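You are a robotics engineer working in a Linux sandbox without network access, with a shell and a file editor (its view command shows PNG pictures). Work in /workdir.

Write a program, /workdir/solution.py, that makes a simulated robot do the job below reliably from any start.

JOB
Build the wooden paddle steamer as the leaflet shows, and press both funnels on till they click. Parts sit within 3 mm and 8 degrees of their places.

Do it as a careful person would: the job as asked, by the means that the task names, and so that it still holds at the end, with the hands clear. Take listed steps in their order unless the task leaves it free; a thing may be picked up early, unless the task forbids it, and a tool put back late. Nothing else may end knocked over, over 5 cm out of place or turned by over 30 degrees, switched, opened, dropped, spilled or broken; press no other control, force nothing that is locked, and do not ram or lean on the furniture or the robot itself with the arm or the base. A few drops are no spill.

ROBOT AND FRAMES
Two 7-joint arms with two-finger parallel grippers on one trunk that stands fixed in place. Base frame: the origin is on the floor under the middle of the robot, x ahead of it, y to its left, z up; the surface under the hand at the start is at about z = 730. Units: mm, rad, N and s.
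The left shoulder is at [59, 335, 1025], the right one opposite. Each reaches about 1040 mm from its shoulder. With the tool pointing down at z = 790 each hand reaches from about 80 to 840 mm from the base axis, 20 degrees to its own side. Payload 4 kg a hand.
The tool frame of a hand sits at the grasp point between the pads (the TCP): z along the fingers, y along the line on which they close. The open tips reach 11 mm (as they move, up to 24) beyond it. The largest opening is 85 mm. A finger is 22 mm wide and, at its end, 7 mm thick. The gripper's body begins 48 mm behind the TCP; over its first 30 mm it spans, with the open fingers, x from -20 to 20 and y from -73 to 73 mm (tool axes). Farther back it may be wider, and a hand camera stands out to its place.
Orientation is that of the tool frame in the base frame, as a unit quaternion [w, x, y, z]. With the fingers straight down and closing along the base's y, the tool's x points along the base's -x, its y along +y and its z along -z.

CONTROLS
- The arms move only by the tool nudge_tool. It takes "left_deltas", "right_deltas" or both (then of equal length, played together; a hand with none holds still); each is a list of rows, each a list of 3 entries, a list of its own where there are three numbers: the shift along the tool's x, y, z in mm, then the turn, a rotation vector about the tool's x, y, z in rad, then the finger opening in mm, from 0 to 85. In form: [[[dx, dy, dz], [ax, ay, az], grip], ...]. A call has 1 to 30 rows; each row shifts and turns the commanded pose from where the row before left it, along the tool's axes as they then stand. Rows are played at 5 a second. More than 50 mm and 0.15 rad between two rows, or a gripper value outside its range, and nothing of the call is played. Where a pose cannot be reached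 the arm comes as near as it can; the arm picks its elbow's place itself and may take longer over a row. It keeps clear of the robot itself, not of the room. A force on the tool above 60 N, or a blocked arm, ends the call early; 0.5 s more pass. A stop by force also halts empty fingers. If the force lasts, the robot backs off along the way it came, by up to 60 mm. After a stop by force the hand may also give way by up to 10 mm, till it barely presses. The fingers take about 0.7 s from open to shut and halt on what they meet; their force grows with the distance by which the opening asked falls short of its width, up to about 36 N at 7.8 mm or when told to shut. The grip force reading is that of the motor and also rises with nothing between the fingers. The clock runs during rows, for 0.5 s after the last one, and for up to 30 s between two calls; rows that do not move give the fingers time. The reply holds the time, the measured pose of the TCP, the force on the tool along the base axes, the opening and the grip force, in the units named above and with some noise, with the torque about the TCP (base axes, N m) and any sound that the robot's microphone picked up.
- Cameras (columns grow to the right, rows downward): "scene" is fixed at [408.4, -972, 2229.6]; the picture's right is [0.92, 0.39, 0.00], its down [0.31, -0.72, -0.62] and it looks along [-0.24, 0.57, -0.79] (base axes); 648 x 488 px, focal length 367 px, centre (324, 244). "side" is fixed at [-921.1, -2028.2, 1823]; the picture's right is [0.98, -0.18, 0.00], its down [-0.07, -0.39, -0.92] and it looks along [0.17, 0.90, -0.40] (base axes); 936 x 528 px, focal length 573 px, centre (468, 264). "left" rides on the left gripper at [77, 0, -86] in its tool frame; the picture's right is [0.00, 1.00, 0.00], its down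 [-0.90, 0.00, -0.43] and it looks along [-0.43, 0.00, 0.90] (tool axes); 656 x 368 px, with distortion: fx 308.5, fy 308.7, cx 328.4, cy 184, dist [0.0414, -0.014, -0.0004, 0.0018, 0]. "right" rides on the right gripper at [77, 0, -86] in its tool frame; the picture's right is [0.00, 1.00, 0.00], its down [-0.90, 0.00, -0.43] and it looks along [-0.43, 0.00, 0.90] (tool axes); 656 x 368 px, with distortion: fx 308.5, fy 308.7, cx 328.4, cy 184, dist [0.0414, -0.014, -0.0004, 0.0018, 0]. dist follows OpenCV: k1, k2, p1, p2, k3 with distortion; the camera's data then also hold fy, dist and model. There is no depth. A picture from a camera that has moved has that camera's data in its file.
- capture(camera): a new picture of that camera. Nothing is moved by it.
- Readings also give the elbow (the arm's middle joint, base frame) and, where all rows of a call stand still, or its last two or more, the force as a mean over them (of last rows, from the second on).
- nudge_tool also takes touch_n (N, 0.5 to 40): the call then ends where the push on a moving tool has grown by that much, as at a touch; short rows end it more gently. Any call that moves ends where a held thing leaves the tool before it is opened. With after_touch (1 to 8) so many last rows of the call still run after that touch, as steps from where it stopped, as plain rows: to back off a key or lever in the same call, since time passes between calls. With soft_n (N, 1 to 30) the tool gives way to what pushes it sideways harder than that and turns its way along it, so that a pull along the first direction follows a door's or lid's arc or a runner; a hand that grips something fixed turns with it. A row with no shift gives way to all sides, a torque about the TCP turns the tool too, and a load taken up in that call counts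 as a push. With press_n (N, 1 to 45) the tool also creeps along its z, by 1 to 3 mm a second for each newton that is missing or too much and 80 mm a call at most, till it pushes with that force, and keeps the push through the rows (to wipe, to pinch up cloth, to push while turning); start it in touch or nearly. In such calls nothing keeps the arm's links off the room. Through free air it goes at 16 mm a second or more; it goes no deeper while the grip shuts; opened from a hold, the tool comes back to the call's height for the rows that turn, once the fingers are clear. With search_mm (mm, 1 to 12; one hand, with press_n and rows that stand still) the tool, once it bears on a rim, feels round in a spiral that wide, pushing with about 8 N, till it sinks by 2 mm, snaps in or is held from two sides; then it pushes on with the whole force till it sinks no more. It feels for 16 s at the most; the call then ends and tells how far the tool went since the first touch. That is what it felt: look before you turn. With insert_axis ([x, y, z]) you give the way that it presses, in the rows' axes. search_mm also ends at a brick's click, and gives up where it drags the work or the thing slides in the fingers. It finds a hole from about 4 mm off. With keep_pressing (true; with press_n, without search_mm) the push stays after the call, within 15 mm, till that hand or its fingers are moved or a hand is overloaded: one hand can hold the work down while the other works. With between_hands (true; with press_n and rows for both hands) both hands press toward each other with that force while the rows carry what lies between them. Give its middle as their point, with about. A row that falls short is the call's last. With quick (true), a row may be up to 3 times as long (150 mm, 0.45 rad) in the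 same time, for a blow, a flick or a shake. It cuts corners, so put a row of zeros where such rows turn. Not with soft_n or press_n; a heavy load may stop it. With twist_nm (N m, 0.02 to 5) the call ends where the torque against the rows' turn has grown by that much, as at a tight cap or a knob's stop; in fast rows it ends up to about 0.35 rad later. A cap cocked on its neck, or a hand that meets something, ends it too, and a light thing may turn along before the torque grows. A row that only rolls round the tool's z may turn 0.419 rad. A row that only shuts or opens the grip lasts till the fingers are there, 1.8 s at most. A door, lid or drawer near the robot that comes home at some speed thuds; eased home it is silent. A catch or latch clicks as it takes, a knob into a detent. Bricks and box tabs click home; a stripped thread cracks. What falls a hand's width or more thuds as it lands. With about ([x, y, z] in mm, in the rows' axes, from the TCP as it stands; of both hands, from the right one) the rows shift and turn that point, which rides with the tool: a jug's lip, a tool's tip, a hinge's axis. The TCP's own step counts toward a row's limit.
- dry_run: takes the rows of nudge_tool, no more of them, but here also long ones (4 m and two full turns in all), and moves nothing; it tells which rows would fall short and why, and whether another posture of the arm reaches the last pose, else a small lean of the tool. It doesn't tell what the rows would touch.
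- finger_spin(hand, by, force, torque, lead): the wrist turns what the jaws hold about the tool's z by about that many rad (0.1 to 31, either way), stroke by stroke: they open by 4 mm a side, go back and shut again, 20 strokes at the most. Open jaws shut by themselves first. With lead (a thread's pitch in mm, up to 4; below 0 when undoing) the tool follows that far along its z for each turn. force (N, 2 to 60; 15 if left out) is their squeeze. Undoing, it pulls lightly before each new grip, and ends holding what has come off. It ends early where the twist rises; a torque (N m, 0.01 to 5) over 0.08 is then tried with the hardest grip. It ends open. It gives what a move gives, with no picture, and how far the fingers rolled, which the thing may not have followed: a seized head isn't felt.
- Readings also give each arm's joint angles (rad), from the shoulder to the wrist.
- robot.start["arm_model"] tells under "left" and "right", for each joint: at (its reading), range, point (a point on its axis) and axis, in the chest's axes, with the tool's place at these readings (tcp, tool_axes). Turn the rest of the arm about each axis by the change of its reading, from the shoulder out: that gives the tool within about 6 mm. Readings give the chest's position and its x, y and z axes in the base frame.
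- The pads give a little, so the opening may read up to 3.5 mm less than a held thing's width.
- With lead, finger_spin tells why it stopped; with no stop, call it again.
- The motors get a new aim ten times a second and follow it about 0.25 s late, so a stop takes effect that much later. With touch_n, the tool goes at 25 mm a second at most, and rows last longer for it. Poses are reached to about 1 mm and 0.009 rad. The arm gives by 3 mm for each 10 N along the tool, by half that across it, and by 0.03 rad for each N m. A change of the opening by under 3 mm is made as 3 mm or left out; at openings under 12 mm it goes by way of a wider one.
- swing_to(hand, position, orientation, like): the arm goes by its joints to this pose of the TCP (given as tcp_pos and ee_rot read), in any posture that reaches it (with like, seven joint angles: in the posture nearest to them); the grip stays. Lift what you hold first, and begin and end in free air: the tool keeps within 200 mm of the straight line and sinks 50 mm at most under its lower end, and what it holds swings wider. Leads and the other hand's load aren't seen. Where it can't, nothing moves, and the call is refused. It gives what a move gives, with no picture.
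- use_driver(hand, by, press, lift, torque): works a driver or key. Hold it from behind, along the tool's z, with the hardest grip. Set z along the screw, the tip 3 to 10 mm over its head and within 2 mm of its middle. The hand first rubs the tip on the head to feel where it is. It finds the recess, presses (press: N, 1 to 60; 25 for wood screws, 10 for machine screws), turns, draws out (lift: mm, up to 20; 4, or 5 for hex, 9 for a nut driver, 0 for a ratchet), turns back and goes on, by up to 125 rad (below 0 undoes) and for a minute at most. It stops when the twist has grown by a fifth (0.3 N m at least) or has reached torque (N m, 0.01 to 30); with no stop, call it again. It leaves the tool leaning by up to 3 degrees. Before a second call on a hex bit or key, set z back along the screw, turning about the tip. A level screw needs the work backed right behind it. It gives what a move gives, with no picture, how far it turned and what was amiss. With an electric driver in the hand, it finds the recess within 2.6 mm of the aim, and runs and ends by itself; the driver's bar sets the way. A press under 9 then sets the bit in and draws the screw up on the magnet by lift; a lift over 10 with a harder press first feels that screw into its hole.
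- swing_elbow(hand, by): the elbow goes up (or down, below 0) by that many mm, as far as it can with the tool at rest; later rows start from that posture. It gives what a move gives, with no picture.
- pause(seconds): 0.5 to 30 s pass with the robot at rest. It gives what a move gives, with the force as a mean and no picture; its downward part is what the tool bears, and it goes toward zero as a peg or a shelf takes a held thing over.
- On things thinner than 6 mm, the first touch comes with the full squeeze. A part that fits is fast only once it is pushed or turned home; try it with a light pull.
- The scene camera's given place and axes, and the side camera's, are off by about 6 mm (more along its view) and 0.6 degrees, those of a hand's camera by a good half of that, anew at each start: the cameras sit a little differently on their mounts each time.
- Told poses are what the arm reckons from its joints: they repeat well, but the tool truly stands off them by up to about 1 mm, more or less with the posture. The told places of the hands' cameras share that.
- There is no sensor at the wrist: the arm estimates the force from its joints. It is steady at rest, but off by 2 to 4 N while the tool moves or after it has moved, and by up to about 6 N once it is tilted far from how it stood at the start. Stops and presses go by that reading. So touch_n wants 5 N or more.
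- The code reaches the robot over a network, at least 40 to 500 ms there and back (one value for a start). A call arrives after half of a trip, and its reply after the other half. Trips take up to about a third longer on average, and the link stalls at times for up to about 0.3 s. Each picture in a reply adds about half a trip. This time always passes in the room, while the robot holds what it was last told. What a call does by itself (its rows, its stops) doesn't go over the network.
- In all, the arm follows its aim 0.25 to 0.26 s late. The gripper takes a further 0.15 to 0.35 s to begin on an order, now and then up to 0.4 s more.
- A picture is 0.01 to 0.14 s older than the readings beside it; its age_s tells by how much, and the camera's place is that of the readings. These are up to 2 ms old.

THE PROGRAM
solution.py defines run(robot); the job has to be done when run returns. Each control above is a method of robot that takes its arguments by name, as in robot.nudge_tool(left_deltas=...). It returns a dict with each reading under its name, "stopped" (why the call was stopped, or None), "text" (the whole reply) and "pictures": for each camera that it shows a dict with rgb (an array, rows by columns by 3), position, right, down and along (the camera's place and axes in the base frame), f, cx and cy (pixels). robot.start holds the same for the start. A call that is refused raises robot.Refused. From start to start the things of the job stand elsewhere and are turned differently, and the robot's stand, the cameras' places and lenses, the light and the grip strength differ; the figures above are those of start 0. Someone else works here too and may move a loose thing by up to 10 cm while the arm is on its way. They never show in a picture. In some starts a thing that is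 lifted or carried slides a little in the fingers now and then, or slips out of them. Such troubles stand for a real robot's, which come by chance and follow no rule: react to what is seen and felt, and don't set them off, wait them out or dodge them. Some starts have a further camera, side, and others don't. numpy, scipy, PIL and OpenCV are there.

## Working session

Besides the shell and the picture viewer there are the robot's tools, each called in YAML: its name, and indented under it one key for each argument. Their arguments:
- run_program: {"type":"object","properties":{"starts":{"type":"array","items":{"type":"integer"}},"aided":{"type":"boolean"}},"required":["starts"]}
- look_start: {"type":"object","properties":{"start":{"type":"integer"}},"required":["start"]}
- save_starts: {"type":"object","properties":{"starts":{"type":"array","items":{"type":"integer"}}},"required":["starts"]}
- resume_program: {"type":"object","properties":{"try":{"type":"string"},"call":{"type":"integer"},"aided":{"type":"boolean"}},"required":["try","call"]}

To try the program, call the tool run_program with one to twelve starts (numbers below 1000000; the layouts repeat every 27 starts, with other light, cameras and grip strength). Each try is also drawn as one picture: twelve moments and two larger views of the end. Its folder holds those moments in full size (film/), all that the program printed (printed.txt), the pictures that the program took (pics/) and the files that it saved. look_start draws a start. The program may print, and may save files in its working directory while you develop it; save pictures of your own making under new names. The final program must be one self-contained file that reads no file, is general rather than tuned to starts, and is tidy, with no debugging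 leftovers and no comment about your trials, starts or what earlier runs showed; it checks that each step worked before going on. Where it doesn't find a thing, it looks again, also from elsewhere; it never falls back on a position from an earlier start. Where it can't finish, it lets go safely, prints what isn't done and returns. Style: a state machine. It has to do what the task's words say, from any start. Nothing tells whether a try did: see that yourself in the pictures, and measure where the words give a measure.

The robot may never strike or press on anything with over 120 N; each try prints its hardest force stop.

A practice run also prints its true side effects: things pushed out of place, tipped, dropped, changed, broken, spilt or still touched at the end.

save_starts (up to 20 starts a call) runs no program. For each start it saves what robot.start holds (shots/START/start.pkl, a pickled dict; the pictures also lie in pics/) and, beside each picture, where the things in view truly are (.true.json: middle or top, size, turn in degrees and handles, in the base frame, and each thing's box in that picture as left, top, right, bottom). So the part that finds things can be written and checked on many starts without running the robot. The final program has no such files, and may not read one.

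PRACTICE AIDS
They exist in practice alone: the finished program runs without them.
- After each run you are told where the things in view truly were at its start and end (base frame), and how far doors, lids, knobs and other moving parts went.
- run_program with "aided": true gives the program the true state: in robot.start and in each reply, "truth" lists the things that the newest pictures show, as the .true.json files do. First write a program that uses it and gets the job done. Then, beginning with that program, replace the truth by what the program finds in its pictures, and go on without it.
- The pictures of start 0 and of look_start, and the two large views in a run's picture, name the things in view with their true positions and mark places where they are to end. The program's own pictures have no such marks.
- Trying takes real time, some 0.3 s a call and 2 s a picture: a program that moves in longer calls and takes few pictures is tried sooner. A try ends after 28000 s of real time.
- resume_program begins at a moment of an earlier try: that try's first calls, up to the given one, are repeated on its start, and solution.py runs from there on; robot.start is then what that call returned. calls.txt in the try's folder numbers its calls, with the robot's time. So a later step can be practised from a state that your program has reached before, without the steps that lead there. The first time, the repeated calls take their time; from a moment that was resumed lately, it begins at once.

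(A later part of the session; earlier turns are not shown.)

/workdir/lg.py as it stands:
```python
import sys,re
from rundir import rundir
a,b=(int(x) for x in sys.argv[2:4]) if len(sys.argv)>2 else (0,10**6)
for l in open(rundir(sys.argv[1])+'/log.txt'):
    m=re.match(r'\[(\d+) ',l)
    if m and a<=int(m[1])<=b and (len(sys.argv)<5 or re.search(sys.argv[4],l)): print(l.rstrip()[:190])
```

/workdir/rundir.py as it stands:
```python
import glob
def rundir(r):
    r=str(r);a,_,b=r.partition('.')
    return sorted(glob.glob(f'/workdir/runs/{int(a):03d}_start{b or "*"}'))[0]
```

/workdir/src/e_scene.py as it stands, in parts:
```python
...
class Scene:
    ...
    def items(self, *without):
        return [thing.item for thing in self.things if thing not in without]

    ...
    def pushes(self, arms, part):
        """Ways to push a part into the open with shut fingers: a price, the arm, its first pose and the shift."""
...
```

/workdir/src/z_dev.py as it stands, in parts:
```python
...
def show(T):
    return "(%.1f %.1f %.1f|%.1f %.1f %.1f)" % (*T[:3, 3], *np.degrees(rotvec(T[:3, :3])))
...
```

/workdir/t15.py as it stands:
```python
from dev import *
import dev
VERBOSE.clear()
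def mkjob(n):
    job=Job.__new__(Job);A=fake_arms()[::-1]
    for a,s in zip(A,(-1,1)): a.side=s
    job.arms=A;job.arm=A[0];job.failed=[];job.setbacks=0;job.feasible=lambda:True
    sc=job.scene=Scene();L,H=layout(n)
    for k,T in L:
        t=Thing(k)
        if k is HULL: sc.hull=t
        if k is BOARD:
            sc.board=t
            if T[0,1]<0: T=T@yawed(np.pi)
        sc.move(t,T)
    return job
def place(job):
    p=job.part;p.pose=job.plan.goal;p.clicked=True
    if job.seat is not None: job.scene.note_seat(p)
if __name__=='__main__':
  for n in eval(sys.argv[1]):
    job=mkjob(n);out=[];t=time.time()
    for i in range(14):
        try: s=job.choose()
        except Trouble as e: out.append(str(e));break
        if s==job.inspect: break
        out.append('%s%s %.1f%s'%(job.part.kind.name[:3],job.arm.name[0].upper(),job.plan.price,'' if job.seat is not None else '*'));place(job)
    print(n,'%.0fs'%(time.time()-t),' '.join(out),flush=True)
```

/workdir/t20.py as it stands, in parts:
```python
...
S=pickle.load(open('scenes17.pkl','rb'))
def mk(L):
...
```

```bash
cd /workdir && cat src/d_plan.py t20.py t24.py build.py
```

```text
# ---------------------------------------------------------------- reach, room and grips

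WRIST_TO_TCP = 309.5
STRETCH = 729.0
SPIN_RANGE = np.radians(150)
FINGERS_DOWN = np.diag([1.0, -1.0, -1.0])
LIFT_OFF = 16.0
HOVER = 7.0
RETREAT = 25.0


def attitude(spin, lean=(0, 0, 0)):
    """Tool axes: fingers down with the camera toward the bearing spin, then leant by a rotation vector."""
    return rot(lean) @ rot(EZ * spin) @ FINGERS_DOWN


def spin_and_lean(R):
    lean = unit(np.cross(-EZ, R[:, 2])) * angle(-EZ, R[:, 2])
    return yaw_of(rot(-lean) @ R), lean


def bearing(arm, T):
    """Of the wrist, seen from the shoulder."""
    x, y, _ = T[:3, 3] - WRIST_TO_TCP * T[:3, 2] - arm.shoulder
    return np.arctan2(y, x)


def spin_of(arm, T):
    """The spin at a pose, counted the way that the arm's last joint can turn to it."""
    return bearing(arm, T) + wrapped(spin_and_lean(T[:3, :3])[0] - bearing(arm, T))


def strain(arm, poses, rise):
    """A price for working at each of these poses and up to rise above it; infinite where out of reach."""
    fingers = poses[:, :3, 2]
    wrist = poses[:, :3, 3] - WRIST_TO_TCP * fingers - arm.shoulder
    stretch = np.maximum(np.linalg.norm(wrist, axis=1), np.linalg.norm(wrist + rise * EZ, axis=1))
    outward = unit(wrist * (1, 1, 0))
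    sides = poses[:, :3, 0] - fingers * poses[:, 2:3, 0] / (poses[:, 2:3, 2] - 1)
    spin = abs(wrapped(np.arctan2(sides[:, 1], sides[:, 0]) - np.arctan2(wrist[:, 1], wrist[:, 0])))
    kink = np.arccos(np.clip((stretch ** 2 + 314.4 ** 2 - 420.8 ** 2) / (2 * stretch * 314.4), -1, 1))
    dip = kink - np.arcsin(np.clip(wrist[:, 2] / stretch, -1, 1))
    forearm = outward * np.cos(dip)[:, None] - EZ * np.sin(dip)[:, None]
    bend = np.arccos(np.clip((forearm * fingers).sum(1), -1, 1))
    price = (np.maximum(stretch - 705, 0) / 18) ** 2 + np.maximum(spin - 1.7, 0) + 4 * np.maximum(0.6 - bend, 0)
    lean = np.arccos(np.clip(-fingers[:, 2], -1, 1))
    price += (np.maximum(lean - 0.85, 0) / 0.3) ** 2
    return np.where((stretch < STRETCH) & (spin < SPIN_RANGE) & (bend > 0.25) & (bend < 1.95) & (lean < 1.45), price, np.inf)


def within_reach(arm, T):
    """The pose, with the hand leant about its TCP as far as the arm's length demands."""
    ray = T[:3, 3] - arm.shoulder
    far = np.linalg.norm(ray)
    most = np.arccos(np.clip((far ** 2 + WRIST_TO_TCP ** 2 - STRETCH ** 2) / (2 * far * WRIST_TO_TCP), -1, 1))
    excess = max(angle(T[:3, 2], ray) - most, 0)
    return twisted(T, np.r_[0, 0, 0, excess * unit(np.cross(T[:3, 2], ray))])


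class Terrain:
    """The height of all that stands on a square of the table, grown sideways by some margins."""

    def __init__(self, things, middle, half, cell, margins):
        self.corner, self.cell, self.count = np.asarray(middle[:2]) - half, cell, int(2 * half / cell)
        self.margins = np.array(margins, np.float32)
        height = np.full((self.count, self.count), TABLE, np.float32)
        for shape, pose in things:
            P = apply(pose, shape.surface)
            P = P[(abs(P[:, :2] - middle[:2]) < half).all(1)]
            np.maximum.at(height, self.cells(P), P[:, 2])
        height = cv2.morphologyEx(height, cv2.MORPH_CLOSE, np.ones((3, 3)))
        sizes = [2 * round(margin / cell) + 1 for margin in margins]
        self.layers = np.dstack([cv2.dilate(height, cv2.getStructuringElement(cv2.MORPH_ELLIPSE, (n, n))) for n in sizes])

    def cells(self, P):
        return tuple(np.clip((P[..., i] - self.corner[i]) / self.cell, 0, self.count - 1).astype(int) for i in (0, 1))

    def gaps(self, P):
        """How high the points stand over the terrain, for each margin."""
        return P[..., 2:] - self.layers[self.cells(P)]

    def room(self, P):
        """How many of the margins a cloud of points keeps; its lowest points may come close to the ground."""
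        slack = 1.2 + 0.25 * (P[..., 2:] - P[..., 2:].min(-2, keepdims=True))
        return (self.gaps(P) >= np.minimum(self.margins, slack)).all(-2).sum(-1)


def underside(P, cell=2.5):
    """The lowest of the points over each small square."""
    P = P[np.argsort(P[:, 2])]
    key = np.round(P[:, :2] / cell).astype(int) @ (1, 4096)
    return P[np.unique(key, return_index=True)[1]]


def settled(shape, pose, terrain):
    """The pose that a shape takes when it is let down onto the terrain and tips till it rests."""
    for _ in range(4):
        P, centre = underside(apply(pose, shape.surface), 4.0), apply(pose, shape.mass_centre)
        x, y, _ = (P - centre).T
        rise, *tip = linprog((1, 0, 0), -np.c_[np.ones(len(P)), y, -x], terrain.gaps(P)[:, 0],
                             bounds=[(None, None), (-0.15, 0.15), (-0.15, 0.15)]).x
        pose = twisted(pose, np.r_[0, 0, rise, tip, 0], centre)
    return pose


def route(arm, start, goal, terrain, body, margin):
    """Poses from start to goal that keep the points of body (tool frame) over the terrain and stay low."""
    (spin, lean), (_, lean_to) = spin_and_lean(start[:3, :3]), spin_and_lean(goal[:3, :3])
    spin = arm.spin + wrapped(spin - arm.spin) if start is arm.pose else spin_of(arm, start)
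    turn = spin_of(arm, goal) - spin
    way = goal[:3, 3] - start[:3, 3]
    count = 2 + int(max(np.linalg.norm(way) / 15, abs(turn) / 0.1, np.linalg.norm(lean_to - lean) / 0.06))
    line = [frame(start[:3, 3] + t * way, attitude(spin + t * turn, lean + t * (lean_to - lean)))
            for t in np.linspace(0, 1, count)]
    level = np.array([T[2, 3] for T in line])

    def raised(T, height):
        return within_reach(arm, shifted(T, EZ * (height - T[2, 3])))

    for _ in range(3):
        level = level + [max(0, margin - terrain.gaps(apply(raised(T, z), body)).min()) for T, z in zip(line, level)]
        level = np.minimum(np.maximum.accumulate(level), np.maximum.accumulate(level[::-1])[::-1])
    level = np.max([level, np.r_[level[1:], 0], np.r_[0, level[:-1]]], axis=0)
    up = [raised(start, z) for z in np.arange(start[2, 3], level[0], 20)[1:]]
    down = [raised(goal, z) for z in np.arange(goal[2, 3], level[-1], 20)[::-1]]
    return up + [raised(T, z) for T, z in zip(line, level)] + down


def up_of(pose):
    """The vertical in a thing's own frame, rounded."""
    return (0, 0, 1) if pose[2, 2] > UPRIGHT else tuple(pose[2, :3].round(2))


class Grip:
    """One way to hold a part: the tool's pose in the part's frame, the width held and a price."""

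    def __init__(self, tool, width, price):
        self.tool, self.width, self.price = tool, width, price
        corners = product((-PAD_WIDTH / 2, PAD_WIDTH / 2), (-width / 2 - 4, width / 2 + 4), [tip_reach(width)], [1])
        self.tips, self.undersides = np.array(list(corners)) @ tool.T, {}

    def hand(self, opening, up):
        """The points of the hand that may meet something, in the part's frame, whose axis up is vertical."""
        if (opening, up) not in self.undersides:
            points = underside(apply(frame(R=levelling(up)) @ self.tool, hand_shape(opening).surface))
            self.undersides[opening, up] = (points @ levelling(up)).astype(np.float32)
        return self.undersides[opening, up]


@lru_cache(maxsize=None)
def grips(kind, up):
    """Ways to hold a part that rests with this axis up, so that the pads bear well on it
    and the rest of the hand keeps off it."""
    found, upright = [], up[2] == 1
    body = kind.shape.surface[::1 + len(kind.shape.surface) // 1500]
    pitches = np.radians(np.arange(-48, 49, 8) if upright else np.arange(-64, 65, 8))
    for (across, width, points), side, pitch in product(kind.patches, (1, -1), pitches):
        if abs(across @ up) > (0.1 if len(kind.patches) > 2 else 0.6) or side < 0 and upright and kind.fold != 1:
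            continue
        along = unit(np.cross(across, up))
        rise = np.cross(along, across)
        fingers = rot(side * across * pitch) @ -rise
        R = np.column_stack([np.cross(side * across, fingers), side * across, fingers])
        spans, heights = points @ along, points @ rise
        ground = 0 if upright else (body[abs(body @ along - spans.mean()) < np.ptp(spans) / 2 + 10] @ rise).min()
        ground += 1.8 + (width / 2 + 7) * abs(across @ up)
        offsets = np.linspace(spans.min(), spans.max(), 7)
        if np.ptp(spans) <= 12:
            offsets = spans.mean() - np.unique([0, 7 * (not upright) * fingers @ along])
        levels = np.maximum(heights.max() - np.array([34, 27, 21, 17, 13, 10]), max(heights.min() - 10, ground))
        for offset, level in product(offsets, np.unique(levels)):
            tip = (offset + 8 * fingers @ along) * along + (level + 11 * abs(np.sin(pitch))) * rise
            local = (points - tip) @ R
            inset = np.min([PAD_WIDTH / 2 - abs(local[:, 0]), -local[:, 2], PAD_LENGTH + local[:, 2]], axis=0)
            borne = points[inset >= 0]
            tool = frame(tip - tip_reach(width) * fingers, R)
            if len(borne) < 6 or hand_shape(width).holds(apply(inv(tool), body), 1.0).any():
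                continue
            spread, overlap = np.sqrt(borne.var(0).sum()), heights.max() - level
            off_centre = abs((borne.mean(0) - kind.shape.mass_centre) @ along)
            price = (pitch / 0.5) ** 2 + (6 / spread) ** 2 + (off_centre / 16) ** 2 + (5 / overlap) ** 2
            found.append(Grip(tool, width, price + (3 / (inset.max() + 0.1)) ** 2))
    return found


ROOM_MARGINS = (1.5, 3, 5, 8)
ROOM_PRICES = np.array([np.inf, 5, 1.8, 0.6, 0])


class Site:
    """Where a part is taken or put down: poses of it that differ by turns about the vertical, and what stands round.
    gaps are the openings to choose from, on each side of the part, with their prices.
    failed lists the arms and tool poses with which something has gone wrong."""

    def __init__(self, kind, poses, around, gaps, failed):
        self.poses, self.gaps, self.failed, self.up = np.array(poses), gaps, failed, up_of(poses[0])
        shape, middle = kind.shape, apply(poses[0], kind.shape.middle)
        self.terrain = Terrain(around, middle, 340, 1.0, ROOM_MARGINS)
        self.sunk = max(0, -self.terrain.gaps(apply(poses[0], shape.surface))[:, 0].min())
        gap = self.terrain.gaps(apply(poses[0], shape.corners[shape.corners[:, 2] >= 0]))[:, 0].min()
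        self.snug = np.array([shifted(pose, -EZ * gap * (abs(gap) < 3)) for pose in poses])
        self.own = Terrain([(shape, shifted(self.snug[0], 200 * EZ))], middle, 150, 1.0, (1,))
        self.own.layers -= 200

    def strains(self, arms, grip):
        """Each arm's price for a grip at each pose, as far as reach and the finger tips go."""
        clear = (self.terrain.gaps(grip.tips @ self.snug[:, :3].transpose(0, 2, 1))[..., 0] > 1).all(1)
        if not clear.any():
            return np.full((len(arms), len(clear)), np.inf)
        tools = self.snug @ grip.tool
        prices = np.where(clear, [strain(arm, tools, self.sunk + LIFT_OFF) for arm in arms], np.inf)
        for arm, T in self.failed:
            near = np.linalg.norm(tools[:, :3, 3] - T[:3, 3], axis=1) < 30
            prices[arms.index(arm)] += 3 * (near & ((tools[:, :3, :3] * T[:3, :3]).sum((1, 2)) > 2.95))
        return prices

    def prices(self, grip, strains, retreat=0.0):
        """The same with a price for the room that the whole hand has, and the best opening at each pose.
        The hand comes and goes straight up and down, after drawing back along its fingers by retreat."""
        rooms = np.full((len(self.gaps), len(self.poses)), np.inf)
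        openings = np.minimum(grip.width + 2 * np.array(list(self.gaps)), FULL_OPENING).round().astype(int)

        def room(terrain, opening, k, back=0.0):
            R, p = self.snug[k, :3, :3].astype(np.float32), self.snug[k, None, :3, 3].astype(np.float32)
            return terrain.room((grip.hand(opening, self.up) - np.float32(back * grip.tool[:3, 2])) @ R.transpose(0, 2, 1) + p)

        k = np.flatnonzero(np.isfinite(strains).any(0))
        shut = room(self.terrain, grip.width, k)
        k, shut = k[shut > 0], shut[shut > 0]
        for i, (opening, extra) in enumerate(zip(openings, self.gaps.values())):
            if len(k) and room(self.own, opening, [0], retreat)[0]:
                rooms[i, k] = ROOM_PRICES[np.minimum(shut, room(self.terrain, opening, k))] + extra
        return strains + rooms.min(0), openings[rooms.argmin(0)]


TAKING, PUTTING = {8: 0, 4.5: 0.8}, {5: 0, 2.5: 0.5}


class Plan:
    """Which arm moves a part from start to goal, with which grip and which openings at the two ends."""

    def __init__(self, price, arm, grip, start, opening, lift, goal, release):
        self.price, self.arm, self.grip = price, arm, grip
        self.start, self.opening, self.lift = start, opening, lift
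        self.goal, self.release = goal, release


def plans(arms, kind, source, target, limit):
    """For each arm and each pose at the source, the best way to the target at a price under limit; the best first."""
    found = {}
    for grip in sorted((grip for up in {source.up, target.up} for grip in grips(kind, up)), key=lambda grip: grip.price):
        bound = min([limit] + [plan.price + 1 for plan in found.values()])
        if grip.price > bound:
            break
        taking, putting = source.strains(arms, grip), target.strains(arms, grip)
        if grip.price + (taking.min(1) + putting.min(1)).min() >= bound:
            continue
        taking, openings = source.prices(grip, taking)
        if grip.price + (taking.min(1) + putting.min(1)).min() >= bound:
            continue
        putting, releases = target.prices(grip, putting, RETREAT)
        bearings = [np.arctan2(*(site.poses @ grip.tool)[:, 1::-1, 1].T) for site in (source, target)]
        totals = grip.price + taking[..., None] + putting[:, None] + 0.3 * abs(wrapped(bearings[0][:, None] - bearings[1]))
        for a, i in zip(*np.nonzero((totals < limit).any(2))):
            j = totals[a, i].argmin()
            if (a, i) not in found or totals[a, i, j] < found[a, i].price:
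                found[a, i] = Plan(totals[a, i, j], arms[a], grip, source.poses[i], openings[i], source.sunk + LIFT_OFF,
                                   target.poses[j], releases[j])
    return sorted(found.values(), key=lambda plan: plan.price)
from t15 import *
S=pickle.load(open('scenes17.pkl','rb'))
def mk(L):
    job=mkjob(0);sc=job.scene=Scene()
    for n,T in L:
        t=Thing(ALL[n])
        if n=='hull': sc.hull=t
        if n=='board': sc.board=t
        sc.move(t,T)
    for _ in range(3):
        for t in sc.things:
            if t.kind in KIT and t.seat is None: sc.note_seat(t);t.clicked=True
    return job,sc.things[0]
if __name__=='__main__':
  for r,L in S.items():
    job,part=mk(L);sc=job.scene;k=part.kind
    src=job.site(part,part.like_poses(),TAKING);G=grips(k,src.up);ok=[]
    for g in G:
        s=src.strains(job.arms,g);p,o=src.prices(g,s)
        if np.isfinite(p).any(): ok.append((g.width,round(np.degrees(angle(-EZ,(src.poses[0]@g.tool)[:3,2]))),round(g.price,1),round(p.min(),1)))
    print(r,src.up,len(G),'grips;',sum(np.isfinite(src.strains(job.arms,g)).any() for g in G),'reach;',len(ok),sorted(ok,key=lambda o:o[2]+o[3])[:5],[s.round().tolist() for s in sc.free_spots(part)])
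    t=time.time();seat=[s for kk,s in sc.open_steps()[0] if kk is k][0]
    print('  ',[(p[0][2,:3].round(1).tolist(),len(p),job.adopt([part],p,h)) for p,h in job.stopovers(part,sc.hull.pose@seat)],time.time()-t)
"""re-run tumbled searches of aided runs offline: t24.py RUN [kind]"""
from tr import *
VERBOSE.clear()
def scene_of(C,c,name):
    f=[f for f in C.d['fits'][c] if f[0]==name][-1];B=[g for k in sorted(C.d['fits']) for g in C.d['fits'][k] if g[0]=='board'][-1]
    sc=Scene()
    for n,T in [('board',B[1])]+f[3]:
        t=Thing(ALL[n])
        if n=='hull': sc.hull=t
        if n=='board': sc.board=t
        sc.move(t,T)
    for _ in range(2):
        for t in sc.things:
            if t.kind in KIT and t.seat is None: sc.note_seat(t);t.clicked=True
    return sc
if __name__=='__main__':
  for r in sys.argv[2:]:
    C=Cache(r);L=open(rundir(r)+'/log.txt').read().splitlines()
    for i,l in enumerate(L):
        if 'slipped out' not in l: continue
        spot=np.array([float(x) for x in re.search(r'\((\S+) (\S+) (\S+?)\|',l).groups()])
        m=next(re.match(r'\[(\d+) .*search (.*) \[(\S*)',x) for x in L[i:] if '] search' in x);c,name=int(m[1]),m[2]
        if not re.search(sys.argv[1],name): continue
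        sc=scene_of(C,c,name);views=[C.view(k) for k in sorted(C.d['views']) if c-8<=k<=c];t=Thing(ALL[name]);t0=time.time()
        ok=sc.search(t,views,(frame(spot),210,210),True);C.v.clear()
        T=min(truths(C,c,name) or truths(C,c-3,name) or [dict(centre=[0,0,0],tilt=-1)],key=lambda x:np.linalg.norm(x['centre']-spot))
        print(r,c,name,'was',m[3],'now',[x for x in LOG if 'search' in x][-1].split('[')[-1][:14],'%.0fs'%(time.time()-t0),'true tilt',T['tilt'],ok and ((t.middle-T['centre']).round(),round(np.degrees(angle(EZ,t.pose[:3,2])))),flush=True)
import glob,sys
final='final' in sys.argv
out=''
for f in sorted(glob.glob('/workdir/src/[a-z]_*.py')):
    if final and 'z_dev' in f: continue
    for l in open(f):
        if final and l.rstrip().endswith('#D'): continue
        out+=l
if len(sys.argv)>1 and not final: out=out.replace('DROP = {}','DROP = '+sys.argv[1])
open('/workdir/solution.py','w').write(out)
compile(out,'solution.py','exec');print(len(out.splitlines()),'lines')
```

```bash
cd /workdir && python build.py && cat > t25.py <<'E'
from t20 import *
for r,L in S.items():
    job,part=mk(L);sc=job.scene;t=time.time()
    o=sc.pushes(job.arms,part)
    o.sort(key=lambda o:o[0])
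    print(r,part.kind.name,show(part.pose),len(o),'%.1fs'%(time.time()-t),[(round(x[0],1),x[1].name,show(x[2]),x[3].round().tolist()) for x in o[:2]])
E
timeout 500 python t25.py
```

```text
2106 lines
17.0 paddle box (589.7 -341.2 749.5|44.0 98.8 98.0) 837 4.5s [(np.float64(-12.9), 'right', '(550.0 -306.2 774.3|176.5 -35.1 0.0)', [42.0, -17.0, 0.0]), (np.float64(-12.9), 'right', '(550.0 -306.2 774.3|149.7 100.0 0.0)', [42.0, -17.0, 0.0])]
17.1 paddle box (664.6 -147.1 761.7|73.7 98.3 80.0) 259 1.3s [(np.float64(-9.2), 'right', '(652.3 -169.2 782.8|180.0 0.0 0.0)', [45.0, 0.0, 0.0]), (np.float64(-8.9), 'right', '(652.5 -168.3 785.2|166.3 -68.9 0.0)', [32.0, 32.0, 0.0])]
17.2 lifeboat (580.4 303.6 738.6|0.0 0.1 45.2) 181 1.3s [(np.float64(-9.6), 'left', '(614.9 303.5 770.5|68.9 -166.3 -0.0)', [-32.0, 32.0, 0.0]), (np.float64(-8.9), 'left', '(614.9 303.5 773.9|166.3 -68.9 0.0)', [-32.0, 32.0, 0.0])]
```

```bash
cd /workdir && python build.py '{"saloon block":.4,"sun deck":.4,"funnel":.2,"wheelhouse":.3,"paddle box":.6,"capstan":.6,"lifeboat":.8,"mast":.6,"flagstaff":.7}'
```

```text
2106 lines
```

run_program:
  starts: [1,3]
  aided: true

```text
start 1: the program ran to its end; ended at 867 s after 480 calls; force stops 0; side effects: none; picture: runs/022_start1/film.png
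truly, at the start (base frame, mm): steamer hull middle [608.0, -31.0, 796.0], turned -93.0 degrees; saloon block middle [752.0, -156.0, 754.0], turned -90.0 degrees; sun deck middle [763.0, 78.0, 744.0], turned -95.0 degrees; wheelhouse middle [750.0, -304.0, 755.0], turned -81.0 degrees; paddle box middle [581.0, 250.0, 758.0], turned -85.0 degrees; paddle box middle [549.0, -314.0, 758.0], turned -103.0 degrees; lifeboat middle [641.0, 242.0, 748.0], turned -99.0 degrees; capstan middle [610.0, -302.0, 749.0], turned -93.0 degrees; mast middle [713.0, 287.0, 806.0], turned -93.0 degrees; flagstaff middle [702.0, 231.0, 785.0], turned -3.0 degrees; steamer funnel middle [781.0, 226.0, 770.0], turned -93.0 degrees; steamer funnel middle [675.0, -300.0, 770.0], turned -93.0 degrees; mast holder middle [712.0, 259.0, 750.0], turned -93.0 degrees; steamer project board middle [663.0, -34.0, 734.0], turned -93.0 degrees
truly, at the end (base frame, mm): steamer hull middle [608.0, -31.0, 796.0], turned -93.0 degrees; saloon block middle [608.0, -34.0, 806.0], turned -93.0 degrees; sun deck middle [608.0, -35.0, 826.0], turned -93.0 degrees; wheelhouse middle [606.0, -83.0, 847.0], turned -2.0 degrees; paddle box middle [551.0, -28.0, 810.0], turned -93.0 degrees; paddle box middle [666.0, -34.0, 810.0], turned -92.0 degrees; lifeboat middle [614.0, 94.0, 800.0], turned 87.0 degrees; capstan middle [601.0, -191.0, 801.0], turned -93.0 degrees; mast middle [603.0, -151.0, 836.0], turned 0.0 degrees; flagstaff middle [617.0, 157.0, 815.0], turned -92.0 degrees; steamer funnel middle [611.0, 27.0, 862.0], turned -91.0 degrees; steamer funnel middle [609.0, -15.0, 862.0], turned -95.0 degrees
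[67 137s] INJECT sun deck 5
carry: the part slipped out of the fingers
carry: the part slipped out of the fingers
approach: the paddle box is not where it was
[254 447s] INJECT paddle box 3
carry: the part slipped out of the fingers
[361 596s] INJECT mast 8
carry: the part slipped out of the fingers
[404 689s] INJECT mast 5
carry: the part slipped out of the fingers
The steamer is built.
[480 867s] END cpu 336

start 3: the program ran to its end; ended at 1032 s after 508 calls; force stops 0; side effects: none; picture: runs/022_start3/film.png
truly, at the start (base frame, mm): steamer hull middle [616.0, -26.0, 796.0], turned -93.0 degrees; saloon block middle [761.0, -151.0, 754.0], turned -90.0 degrees; sun deck middle [771.0, 84.0, 744.0], turned -95.0 degrees; wheelhouse middle [759.0, -298.0, 755.0], turned -81.0 degrees; paddle box middle [589.0, 255.0, 758.0], turned -85.0 degrees; paddle box middle [558.0, -309.0, 758.0], turned -103.0 degrees; lifeboat middle [649.0, 248.0, 748.0], turned -99.0 degrees; capstan middle [618.0, -297.0, 749.0], turned -93.0 degrees; mast middle [721.0, 292.0, 806.0], turned -93.0 degrees; flagstaff middle [710.0, 237.0, 785.0], turned -3.0 degrees; steamer funnel middle [788.0, 231.0, 770.0], turned -93.0 degrees; steamer funnel middle [684.0, -295.0, 770.0], turned -93.0 degrees; steamer project board middle [671.0, -29.0, 734.0], turned -93.0 degrees; mast holder middle [720.0, 264.0, 750.0], turned -93.0 degrees
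truly, at the end (base frame, mm): steamer hull middle [617.0, -26.0, 796.0], turned -93.0 degrees; saloon block middle [616.0, -29.0, 806.0], turned -93.0 degrees; sun deck middle [617.0, -29.0, 826.0], turned -93.0 degrees; wheelhouse middle [615.0, -78.0, 847.0], turned -2.0 degrees; paddle box middle [559.0, -24.0, 810.0], turned 88.0 degrees; paddle box middle [675.0, -29.0, 810.0], turned 87.0 degrees; lifeboat middle [623.0, 99.0, 800.0], turned 87.0 degrees; capstan middle [609.0, -186.0, 801.0], turned -91.0 degrees; mast middle [611.0, -146.0, 837.0], turned -53.0 degrees; flagstaff middle [625.0, 162.0, 815.0], turned -90.0 degrees; steamer funnel middle [620.0, 32.0, 862.0], turned -97.0 degrees; steamer funnel middle [618.0, -10.0, 862.0], turned -91.0 degrees
[42 112s] INJECT saloon block 5
carry: the part slipped out of the fingers
approach: the sun deck is not where it was
[103 232s] INJECT sun deck 5
carry: the part slipped out of the fingers
[146 312s] INJECT funnel 7
carry: the part slipped out of the fingers
[212 429s] INJECT wheelhouse 5
carry: the part slipped out of the fingers
[255 511s] INJECT paddle box 23
carry: the part slipped out of the fingers
[297 602s] INJECT paddle box 3
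carry: the part slipped out of the fingers
[345 701s] INJECT capstan 2
carry: the part slipped out of the fingers
[412 812s] INJECT mast 5
carry: the part slipped out of the fingers
The steamer is built.
[508 1031s] END cpu 260
```

```bash
cd /workdir && grep -n "INJECT\|TROUBLE\|==" runs/021_start1/log.txt | head -20; python build.py '{"saloon block":1,"sun deck":.4,"funnel":.4,"wheelhouse":.6,"paddle box":.6,"capstan":.6,"lifeboat":.8,"mast":.4,"flagstaff":.7}'
```

```text
33:[30 55s] == saloon block right 0.6 w 50 lean [8, 8] [ 1.78  0.   23.89] 66 60 
38:[42 97s] TROUBLE carry the part slipped out of the fingers (753.7 -158.3 779.1|-122.9 -123.8 -9.3)
63:[53 109s] == saloon block right 0.6 w 50 lean [8, 8] [ 1.78  0.   23.89] 66 60 
68:[63 134s] INJECT saloon block 7
69:[64 137s] TROUBLE carry the part slipped out of the fingers (691.6 -105.6 839.7|-126.5 -119.9 -9.1)
98:[75 150s] == drag saloon block [ 15.46 -37.31   0.  ]
126:[93 199s] == drag saloon block [ -0.   -40.39   0.  ]
155:[111 249s] == drag saloon block [ 15.46 -37.31   0.  ]
184:[129 298s] == drag saloon block [ -0.   -40.39   0.  ]
212:[147 347s] == drag saloon block [ -0.   -40.39   0.  ]
240:[165 396s] == drag saloon block [ 15.46 -37.31   0.  ]
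269:[183 446s] == drag saloon block [ 15.46 -37.31   0.  ]
297:[201 494s] == drag saloon block [ 15.46 -37.31   0.  ]
325:[219 542s] TROUBLE choose no saloon block can be taken (731.3 -126.3 974.8|-147.1 100.9 -7.0)
2106 lines
```

run_program:
  starts: [1,4,5,6]
  aided: true

```text
start 1: the program ran to its end; ended at 1054 s after 600 calls; force stops 0; side effects: none; picture: runs/023_start1/film.png
truly, at the start (base frame, mm): steamer hull middle [608.0, -31.0, 796.0], turned -93.0 degrees; saloon block middle [752.0, -156.0, 754.0], turned -90.0 degrees; sun deck middle [763.0, 78.0, 744.0], turned -95.0 degrees; wheelhouse middle [750.0, -304.0, 755.0], turned -81.0 degrees; paddle box middle [581.0, 250.0, 758.0], turned -85.0 degrees; paddle box middle [549.0, -314.0, 758.0], turned -103.0 degrees; lifeboat middle [641.0, 242.0, 748.0], turned -99.0 degrees; capstan middle [610.0, -302.0, 749.0], turned -93.0 degrees; mast middle [713.0, 287.0, 806.0], turned -93.0 degrees; flagstaff middle [702.0, 231.0, 785.0], turned -3.0 degrees; steamer funnel middle [781.0, 226.0, 770.0], turned -93.0 degrees; steamer funnel middle [675.0, -300.0, 770.0], turned -93.0 degrees; mast holder middle [712.0, 259.0, 750.0], turned -93.0 degrees; steamer project board middle [663.0, -34.0, 734.0], turned -93.0 degrees
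truly, at the end (base frame, mm): steamer hull middle [609.0, -31.0, 796.0], turned -93.0 degrees; saloon block middle [609.0, -35.0, 806.0], turned -93.0 degrees; sun deck middle [609.0, -34.0, 826.0], turned -93.0 degrees; wheelhouse middle [606.0, -83.0, 847.0], turned -93.0 degrees; paddle box middle [667.0, -34.0, 810.0], turned 87.0 degrees; paddle box middle [551.0, -28.0, 810.0], turned -93.0 degrees; lifeboat middle [615.0, 94.0, 800.0], turned 86.0 degrees; capstan middle [601.0, -191.0, 801.0], turned -100.0 degrees; mast middle [603.0, -151.0, 836.0], turned -95.0 degrees; flagstaff middle [617.0, 157.0, 815.0], turned -90.0 degrees; steamer funnel middle [611.0, 26.0, 862.0], turned -96.0 degrees; steamer funnel middle [609.0, -16.0, 862.0], turned -94.0 degrees
approach: the saloon block is not where it was
[58 132s] INJECT saloon block 5
carry: the part slipped out of the fingers
[137 262s] INJECT funnel 5
carry: the part slipped out of the fingers
grasp: the fingers did not get down round the part
[230 398s] INJECT wheelhouse 2
carry: the part slipped out of the fingers
[273 466s] INJECT paddle box 11
carry: the part slipped out of the fingers
[321 563s] INJECT paddle box 4
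carry: the part slipped out of the fingers
approach: the paddle box is not where it was
[404 717s] INJECT capstan 2
carry: the part slipped out of the fingers
[494 842s] INJECT flagstaff 5
carry: the part slipped out of the fingers
release: the flagstaff is not seen in its place
The steamer is built.
[600 1054s] END cpu 557

start 4: the program ran to its end; ended at 1316 s after 519 calls; force stops 0; side effects: none; picture: runs/023_start4/film.png
truly, at the start (base frame, mm): steamer hull middle [618.0, 35.0, 796.0], turned -86.0 degrees; saloon block middle [776.0, -72.0, 754.0], turned -83.0 degrees; sun deck middle [759.0, 163.0, 744.0], turned -88.0 degrees; wheelhouse middle [791.0, -218.0, 755.0], turned -74.0 degrees; paddle box middle [558.0, 312.0, 758.0], turned -78.0 degrees; paddle box middle [593.0, -252.0, 758.0], turned -96.0 degrees; lifeboat middle [619.0, 311.0, 748.0], turned -92.0 degrees; capstan middle [652.0, -233.0, 749.0], turned -86.0 degrees; mast middle [685.0, 364.0, 806.0], turned -86.0 degrees; flagstaff middle [681.0, 307.0, 785.0], turned 4.0 degrees; steamer funnel middle [759.0, 311.0, 770.0], turned -86.0 degrees; steamer funnel middle [716.0, -223.0, 770.0], turned -86.0 degrees; steamer project board middle [673.0, 39.0, 734.0], turned -86.0 degrees; mast holder middle [687.0, 336.0, 750.0], turned -86.0 degrees
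truly, at the end (base frame, mm): steamer hull middle [618.0, 35.0, 796.0], turned -86.0 degrees; saloon block middle [618.0, 33.0, 806.0], turned -86.0 degrees; sun deck middle [619.0, 32.0, 826.0], turned -86.0 degrees; wheelhouse middle [622.0, -16.0, 847.0], turned 4.0 degrees; paddle box middle [619.0, 141.0, 829.0], turned 128.0 degrees; paddle box middle [560.0, 31.0, 810.0], turned -86.0 degrees; lifeboat middle [619.0, 311.0, 748.0], turned -92.0 degrees; capstan middle [652.0, -233.0, 749.0], turned -86.0 degrees; mast middle [685.0, 364.0, 806.0], turned -86.0 degrees; flagstaff middle [681.0, 307.0, 785.0], turned 4.0 degrees; steamer funnel middle [614.0, 93.0, 862.0], turned -85.0 degrees; steamer funnel middle [617.0, 51.0, 862.0], turned -85.0 degrees; mast holder middle [687.0, 336.0, 750.0], turned -86.0 degrees
[40 103s] INJECT saloon block 5
carry: the part slipped out of the fingers
[138 359s] INJECT sun deck 7
carry: the part slipped out of the fingers
[234 524s] INJECT wheelhouse 2
carry: the part slipped out of the fingers
[279 604s] INJECT paddle box 21
carry: the part slipped out of the fingers
push: the paddle box is not where it was
grasp: the paddle box is not between the fingers
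[387 898s] INJECT paddle box 14
carry: the part slipped out of the fingers
approach: the paddle box is not where it was
push: the fingers cannot get at the paddle box
Not done: the paddle box is not in its place; the capstan is not in its place; the lifeboat is not in its place; the mast is not in its place; the flagstaff is not in its place
[519 1315s] END cpu 650

start 5: the program ran to its end; ended at 1060 s after 615 calls; force stops 0; side effects: none; picture: runs/023_start5/film.png
truly, at the start (base frame, mm): steamer hull middle [614.0, -88.0, 796.0], turned -100.0 degrees; saloon block middle [743.0, -230.0, 754.0], turned -97.0 degrees; sun deck middle [782.0, 2.0, 744.0], turned -102.0 degrees; wheelhouse middle [723.0, -375.0, 755.0], turned -88.0 degrees; paddle box middle [622.0, 195.0, 758.0], turned -92.0 degrees; paddle box middle [522.0, -362.0, 758.0], turned -110.0 degrees; lifeboat middle [680.0, 180.0, 748.0], turned -106.0 degrees; capstan middle [584.0, -357.0, 749.0], turned -100.0 degrees; mast middle [757.0, 215.0, 806.0], turned -100.0 degrees; flagstaff middle [740.0, 161.0, 785.0], turned -10.0 degrees; steamer funnel middle [817.0, 146.0, 770.0], turned -100.0 degrees; steamer funnel middle [649.0, -363.0, 770.0], turned -100.0 degrees; mast holder middle [753.0, 188.0, 750.0], turned -100.0 degrees; steamer project board middle [669.0, -97.0, 734.0], turned -100.0 degrees
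truly, at the end (base frame, mm): steamer hull middle [615.0, -88.0, 796.0], turned -100.0 degrees; saloon block middle [615.0, -91.0, 806.0], turned -100.0 degrees; sun deck middle [615.0, -91.0, 826.0], turned -100.0 degrees; wheelhouse middle [607.0, -139.0, 847.0], turned -99.0 degrees; paddle box middle [558.0, -78.0, 810.0], turned -100.0 degrees; paddle box middle [673.0, -98.0, 810.0], turned -100.0 degrees; lifeboat middle [637.0, 35.0, 800.0], turned 80.0 degrees; capstan middle [588.0, -246.0, 801.0], turned -97.0 degrees; mast middle [595.0, -207.0, 836.0], turned -101.0 degrees; flagstaff middle [648.0, 98.0, 815.0], turned -101.0 degrees; steamer funnel middle [618.0, -73.0, 862.0], turned -172.0 degrees; steamer funnel middle [625.0, -31.0, 862.0], turned -100.0 degrees
[42 102s] INJECT saloon block 2
carry: the part slipped out of the fingers
[130 232s] INJECT funnel 3
carry: the part slipped out of the fingers
[175 299s] INJECT wheelhouse 2
carry: the part slipped out of the fingers
[238 394s] INJECT paddle box 3
carry: the part slipped out of the fingers
release: the paddle box is not seen in its place
[352 565s] INJECT lifeboat 19
carry: the part slipped out of the fingers
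[447 697s] INJECT flagstaff 5
carry: the part slipped out of the fingers
release: the flagstaff is not seen in its place
release: the flagstaff is not seen in its place
release: the flagstaff is not seen in its place
The steamer is built.
[615 1060s] END cpu 480

start 6: the program ran to its end; ended at 2247 s after 1019 calls; force stops 0; side effects: ps funnel1 on the floor; picture: runs/023_start6/film.png
truly, at the start (base frame, mm): steamer hull middle [613.0, 94.0, 796.0], turned -80.0 degrees; saloon block middle [781.0, 4.0, 754.0], turned -77.0 degrees; sun deck middle [740.0, 236.0, 744.0], turned -82.0 degrees; wheelhouse middle [811.0, -140.0, 755.0], turned -68.0 degrees; paddle box middle [525.0, 363.0, 758.0], turned -72.0 degrees; paddle box middle [618.0, -194.0, 758.0], turned -90.0 degrees; lifeboat middle [585.0, 369.0, 748.0], turned -86.0 degrees; capstan middle [674.0, -169.0, 749.0], turned -80.0 degrees; mast middle [645.0, 428.0, 806.0], turned -80.0 degrees; flagstaff middle [646.0, 372.0, 785.0], turned 10.0 degrees; steamer funnel middle [724.0, 383.0, 770.0], turned -80.0 degrees; steamer funnel middle [738.0, -153.0, 770.0], turned -80.0 degrees; mast holder middle [650.0, 401.0, 750.0], turned -80.0 degrees
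truly, at the end (base frame, mm): steamer hull middle [613.0, 94.0, 796.0], turned -80.0 degrees; saloon block middle [614.0, 91.0, 806.0], turned -80.0 degrees; sun deck middle [614.0, 91.0, 826.0], turned -80.0 degrees; wheelhouse middle [811.0, -140.0, 755.0], turned -68.0 degrees; paddle box middle [525.0, 363.0, 758.0], turned -72.0 degrees; paddle box middle [618.0, -194.0, 758.0], turned -90.0 degrees; lifeboat middle [585.0, 369.0, 748.0], turned -86.0 degrees; capstan middle [674.0, -169.0, 749.0], turned -80.0 degrees; mast middle [645.0, 428.0, 806.0], turned -80.0 degrees; flagstaff middle [646.0, 373.0, 785.0], turned 0.0 degrees; steamer funnel middle [598.0, 899.0, 13.0], turned 92.0 degrees; steamer funnel middle [603.0, 152.0, 862.0], turned 0.0 degrees; mast holder middle [650.0, 401.0, 750.0], turned -80.0 degrees
[39 101s] INJECT saloon block 7
carry: the part slipped out of the fingers
[137 325s] INJECT funnel 3
carry: the part slipped out of the fingers
carry: the part slipped out of the fingers
choose: no funnel can be taken
approach: the funnel is not where it was
choose: no funnel can be taken
choose: no funnel can be taken
choose: no funnel can be taken
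choose: no funnel can be taken
choose: no funnel can be taken
choose: no funnel can be taken
approach: the funnel is not where it was
choose: no funnel can be taken
Not done: the funnel is not in its place; the wheelhouse is not in its place; the paddle box is not in its place; the paddle box is not in its place; the capstan is not in its place; the lifeboat is not in its place; the mast is not in its place; the flagstaff is not in its place
[1019 2247s] END cpu 708
```

```bash
cd /workdir && grep -n "INJECT\|TROUBLE\|==\|found" runs/023_start4/log.txt | cut -c1-170 | sed -n 12,90p
```

```text
28:[30 62s]    found (686.7 335.6 737.9|0.0 0.0 -85.9) up [-0.  0.  1.]
30:[30 62s]    found (684.4 363.4 759.5|-0.1 0.1 -85.6) up [-0. -0.  1.]
32:[30 62s]    found (688.7 307.7 759.4|-0.0 0.0 4.7) up [-0. -0.  1.]
33:[30 62s] == saloon block left 4.5 w 50 lean [40, 40] [-8.2   0.   38.98] 66 60 
38:[40 103s] INJECT saloon block 5
39:[41 106s] TROUBLE carry the part slipped out of the fingers (696.1 -11.3 860.3|109.6 -99.6 40.0)
52:[52 123s]    found (724.7 -16.1 763.2|-65.7 75.2 -74.7) up [-0.   -1.   -0.01]
68:[52 123s] == push saloon block -11.6 (710.2 40.8 801.0|-146.8 98.1 -28.6) [ 17.22 -41.57   0.  ]
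81:[69 178s]    found (724.9 -16.2 762.8|-65.6 75.0 -74.8) up [-0. -1. -0.]
97:[69 178s] == push saloon block -11.45 (733.3 88.1 800.6|-122.4 122.4 -27.1) [ -0. -45.   0.]
108:[86 231s]    found (724.3 -57.1 763.0|-67.6 72.3 -71.9) up [-0. -1. -0.]
124:[86 231s] == push saloon block -12.77 (701.1 -54.4 800.7|169.2 0.0 23.8) [45.  0.  0.]
135:[105 288s]    found (781.0 -61.1 738.6|-0.2 0.2 -93.2) up [ 0. -0.  1.]
151:[105 288s] == saloon block right 2.7 w 50 lean [32, 32] [ 6.76  0.   31.44] 66 60 
171:[126 336s] == sun deck left 1.7 w 56 lean [8, 8] [-1.61  0.   22.74] 72 66 
176:[138 359s] INJECT sun deck 7
177:[139 362s] TROUBLE carry the part slipped out of the fingers (689.3 98.2 854.5|126.6 -120.1 8.9)
190:[150 380s]    found (746.6 110.2 737.3|0.1 0.0 -79.1) up [-0.  0.  1.]
205:[150 380s] == sun deck left 1.8 w 56 lean [16, 16] [-3.2   0.   23.67] 72 66 
225:[171 420s] == funnel left 0.5 w 26 lean [0, 0] [ 0.    0.   50.63] 42 36 
244:[192 456s] == funnel right 0.5 w 26 lean [0, 0] [ 0.    0.   50.63] 42 36 
268:[224 509s] == wheelhouse right 1.6 w 40 lean [8, 8] [ 1.99  0.   42.61] 56 50 
273:[234 524s] INJECT wheelhouse 2
274:[235 525s] TROUBLE carry the part slipped out of the fingers (789.2 -219.1 848.7|-176.5 -25.4 -13.2)
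279:[246 540s]    found (789.5 -219.7 738.1|0.1 -0.0 17.7) up [0. 0. 1.]
289:[246 540s] == wheelhouse right 1.6 w 40 lean [8, 8] [ 1.99  0.   42.61] 56 50 
309:[267 578s] == paddle box left 5.2 w 76 lean [8, 8] [-0.    4.19 17.36] 85 85 
314:[279 604s] INJECT paddle box 21
315:[280 610s] TROUBLE carry the part slipped out of the fingers (626.1 154.7 856.6|-120.1 133.8 -1.6)
322:[291 628s]    found (669.4 52.8 788.7|-0.0 0.0 -85.7) up [-0. -0.  1.]
331:[291 628s] == paddle box left 3.1 w 76 lean [24, 24] [-0.   -2.51 19.22] 85 85 
352:[311 674s] == push paddle box -1.8 (669.4 107.2 840.5|180.0 -0.0 0.0) [ -0. -45.   0.]
354:[315 708s] TROUBLE push the paddle box is not where it was (669.6 107.7 874.4|-179.7 -0.0 0.4)
367:[326 724s] == push paddle box -1.76 (670.5 -1.6 830.9|180.0 -0.0 0.0) [ 0. 45.  0.]
397:[361 840s]    found (625.2 152.0 790.3|0.1 -0.1 1.3) up [0. 0. 1.]
403:[361 840s] == paddle box left 6.7 w 76 lean [8, 8] [-0.    4.19 17.36] 85 85 
407:[368 864s] TROUBLE grasp the paddle box is not between the fingers (625.4 155.3 807.9|121.5 124.8 -8.0)
420:[378 878s] == paddle box left 9.7 w 76 lean [8, 8] [-0.    4.19 17.36] 85 85 
425:[387 898s] INJECT paddle box 14
427:[388 901s] TROUBLE carry the part slipped out of the fingers (637.1 125.5 921.5|170.4 35.4 1.6)
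435:[399 916s]    found (670.6 39.9 798.3|-2.3 7.6 -86.0) up [-0.06 -0.11  0.99]
441:[399 916s] == paddle box left 5.8 w 76 lean [4, 8] [-0.    4.19 17.36] 85 85 
443:[403 941s] TROUBLE approach the paddle box is not where it was (668.6 38.4 870.1|-5.7 178.3 5.9)
469:[435 1032s]    found (567.5 -7.2 790.7|0.1 -0.0 -85.5) up [-0.  0.  1.]
475:[435 1032s] == push paddle box -1.1 (567.5 -61.6 842.4|127.3 127.3 0.0) [ 0. 45.  0.]
519:[491 1201s]    found (553.7 48.1 790.0|0.0 -0.0 -81.2) up [0. 0. 1.]
525:[491 1201s] == paddle box left 8.7 w 22 lean [48, 48] [33.78  0.   44.14] 38 32 STOPOVER (752.4 -276.2 737.5|-0.0 0.0 105.0)
527:[496 1219s] == push paddle box 3.91 (523.5 57.2 841.8|152.1 63.0 16.3) [31.82 31.82  0.  ]
536:[515 1280s]    found (564.5 23.1 790.0|0.0 -0.1 -89.9) up [0. 0. 1.]
542:[515 1280s] TROUBLE push the fingers cannot get at the paddle box (565.4 21.5 974.9|135.9 -115.0 3.2)
```

```bash
cd /workdir && python lg.py 23.6 130 200 | cut -c1-170 | grep -v "check" | head -60
```

```text
[134 322s] at take (-0.5 0.3 0.2|0.1 0.1 -0.1) [ 0.1 -0.4  0.2]
[136 324s] width 26.0 [ 0.2 -0.4  0.2]
[137 325s] INJECT funnel 3
[138 327s] TROUBLE carry the part slipped out of the fingers (706.3 347.9 859.1|170.1 58.9 1.1)
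[139 329s] ! ['heard: thud, thud']
[149 341s] search funnel [0.17 0.16 0.16 0.16 0.15 0.13 0.13]
[149 341s]    seat wheelhouse (211.4 155.0 -90.6|0.4 0.3 12.0)
[149 341s]    seat funnel (322.5 77.3 -91.2|0.1 -0.0 0.0)
[149 341s]    seat funnel (280.5 77.7 -91.2|0.1 -0.0 0.0)
[149 341s]    seat paddle box (-279.6 -98.3 -52.6|0.2 -0.0 8.0)
[149 341s]    seat paddle box (-279.6 17.7 -52.6|0.2 -0.0 8.0)
[149 341s]    seat paddle box (284.8 -101.9 -52.6|0.4 0.1 -9.8)
[149 341s]    seat paddle box (284.8 14.1 -52.6|0.4 0.1 -9.8)
[149 341s]    seat capstan (108.7 14.8 -51.4|0.2 -0.0 0.0)
[149 341s]    seat lifeboat (-149.6 19.3 -52.1|0.2 0.1 -5.9)
[149 341s]    seat mast (-443.4 84.5 -30.1|0.1 0.0 -0.0)
[149 341s]    seat flagstaff (-87.0 90.6 -31.4|0.1 -0.1 84.2)
[158 369s] search funnel [0.17 0.17 0.17 0.15 0.15 0.15 0.14]
[158 369s]    seat wheelhouse (211.3 155.7 -90.4|0.5 0.3 12.0)
[158 369s]    seat funnel (322.4 77.9 -91.1|0.2 0.0 -0.0)
[158 369s]    seat funnel (280.4 78.3 -91.1|0.2 0.0 -0.0)
[158 369s]    seat paddle box (-279.5 -98.1 -52.4|0.3 -0.0 8.2)
[158 369s]    seat paddle box (-279.5 17.9 -52.4|0.3 -0.0 8.2)
[158 369s]    seat paddle box (284.7 -101.1 -52.7|0.5 0.2 -9.8)
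[158 369s]    seat paddle box (284.7 14.9 -52.7|0.5 0.2 -9.8)
[158 369s]    seat capstan (108.7 15.5 -51.4|0.3 0.0 -0.0)
[158 369s]    seat lifeboat (-149.7 19.5 -51.3|0.3 0.1 -6.3)
[158 369s]    seat mast (-444.0 81.3 -29.6|0.2 -0.1 0.0)
[158 369s]    seat flagstaff (-86.5 89.0 -30.2|0.2 -0.1 80.7)
[167 393s] search funnel [0.09 0.09 0.08 0.08 0.07 0.07 0.07]
[167 393s]    seat wheelhouse (210.7 153.9 -89.9|0.4 0.3 12.0)
[167 393s]    seat funnel (322.8 73.0 -90.5|0.1 -0.0 0.0)
[167 393s]    seat funnel (280.8 73.8 -90.5|0.1 -0.0 0.0)
[167 393s]    seat paddle box (-279.7 -97.7 -52.0|0.2 -0.1 7.9)
[167 393s]    seat paddle box (-279.7 18.3 -52.0|0.2 -0.1 7.9)
[167 393s]    seat paddle box (284.4 -102.7 -51.9|0.5 0.1 -9.9)
[167 393s]    seat paddle box (284.4 13.3 -51.9|0.5 0.1 -9.9)
[167 393s]    seat capstan (107.9 13.6 -50.3|0.2 -0.0 0.0)
[167 393s]    seat lifeboat (-148.3 19.7 -50.8|0.2 0.1 -6.2)
[167 393s]    seat mast (-444.2 80.1 -29.4|0.1 -0.1 0.0)
[167 393s]    seat flagstaff (-86.2 89.6 -30.0|0.0 -0.1 92.2)
[178 421s] search funnel [0.21 0.17 0.15 0.14 0.14 0.13 0.12]
[178 421s]    seat wheelhouse (212.3 154.3 -90.2|0.5 0.0 11.9)
[178 421s]    seat funnel (322.3 81.1 -90.7|0.1 -0.1 0.0)
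[178 421s]    seat funnel (280.3 80.9 -90.7|0.1 -0.1 0.0)
[178 421s]    seat paddle box (-280.3 -96.7 -52.0|0.3 -0.1 7.7)
[178 421s]    seat paddle box (-280.3 19.3 -52.0|0.3 -0.1 7.7)
[178 421s]    seat paddle box (284.2 -103.0 -52.6|0.4 0.1 -10.0)
[178 421s]    seat paddle box (284.2 13.0 -52.6|0.4 0.1 -10.0)
[178 421s]    seat capstan (109.4 14.4 -50.7|0.3 -0.0 0.0)
[178 421s]    seat lifeboat (-148.6 20.7 -50.7|0.3 0.1 -6.4)
[178 421s]    seat mast (-444.7 79.6 -29.2|0.2 -0.1 0.0)
[178 421s]    seat flagstaff (-86.3 90.5 -29.7|0.1 -0.2 92.0)
[178 421s] == funnel right 0.8 w 26 lean [16, 16] [ 4.31  0.   52.75] 42 36
[185 438s] at take (0.7 -0.6 -0.4|0.1 0.1 -0.3) [ 0.8 -0.2  3.2]
[187 440s] width 26.0 [ 0.8 -0.7  3.4]
[189 443s] ! ['stopped in row 6 (right hand): the held thing left the tool; the commanded pose is now the measured one']
[189 443s] TROUBLE carry the part slipped out of the fingers (684.7 -39.0 861.5|-162.7 -59.3 -22.4)
[200 456s] search funnel [0.66 0.56 0.56 0.34 0.29 0.29 0.23]
[200 456s]    found (727.9 -99.9 752.6|-123.6 -7.7 -123.5) up [ 1.  0. -0.]
```

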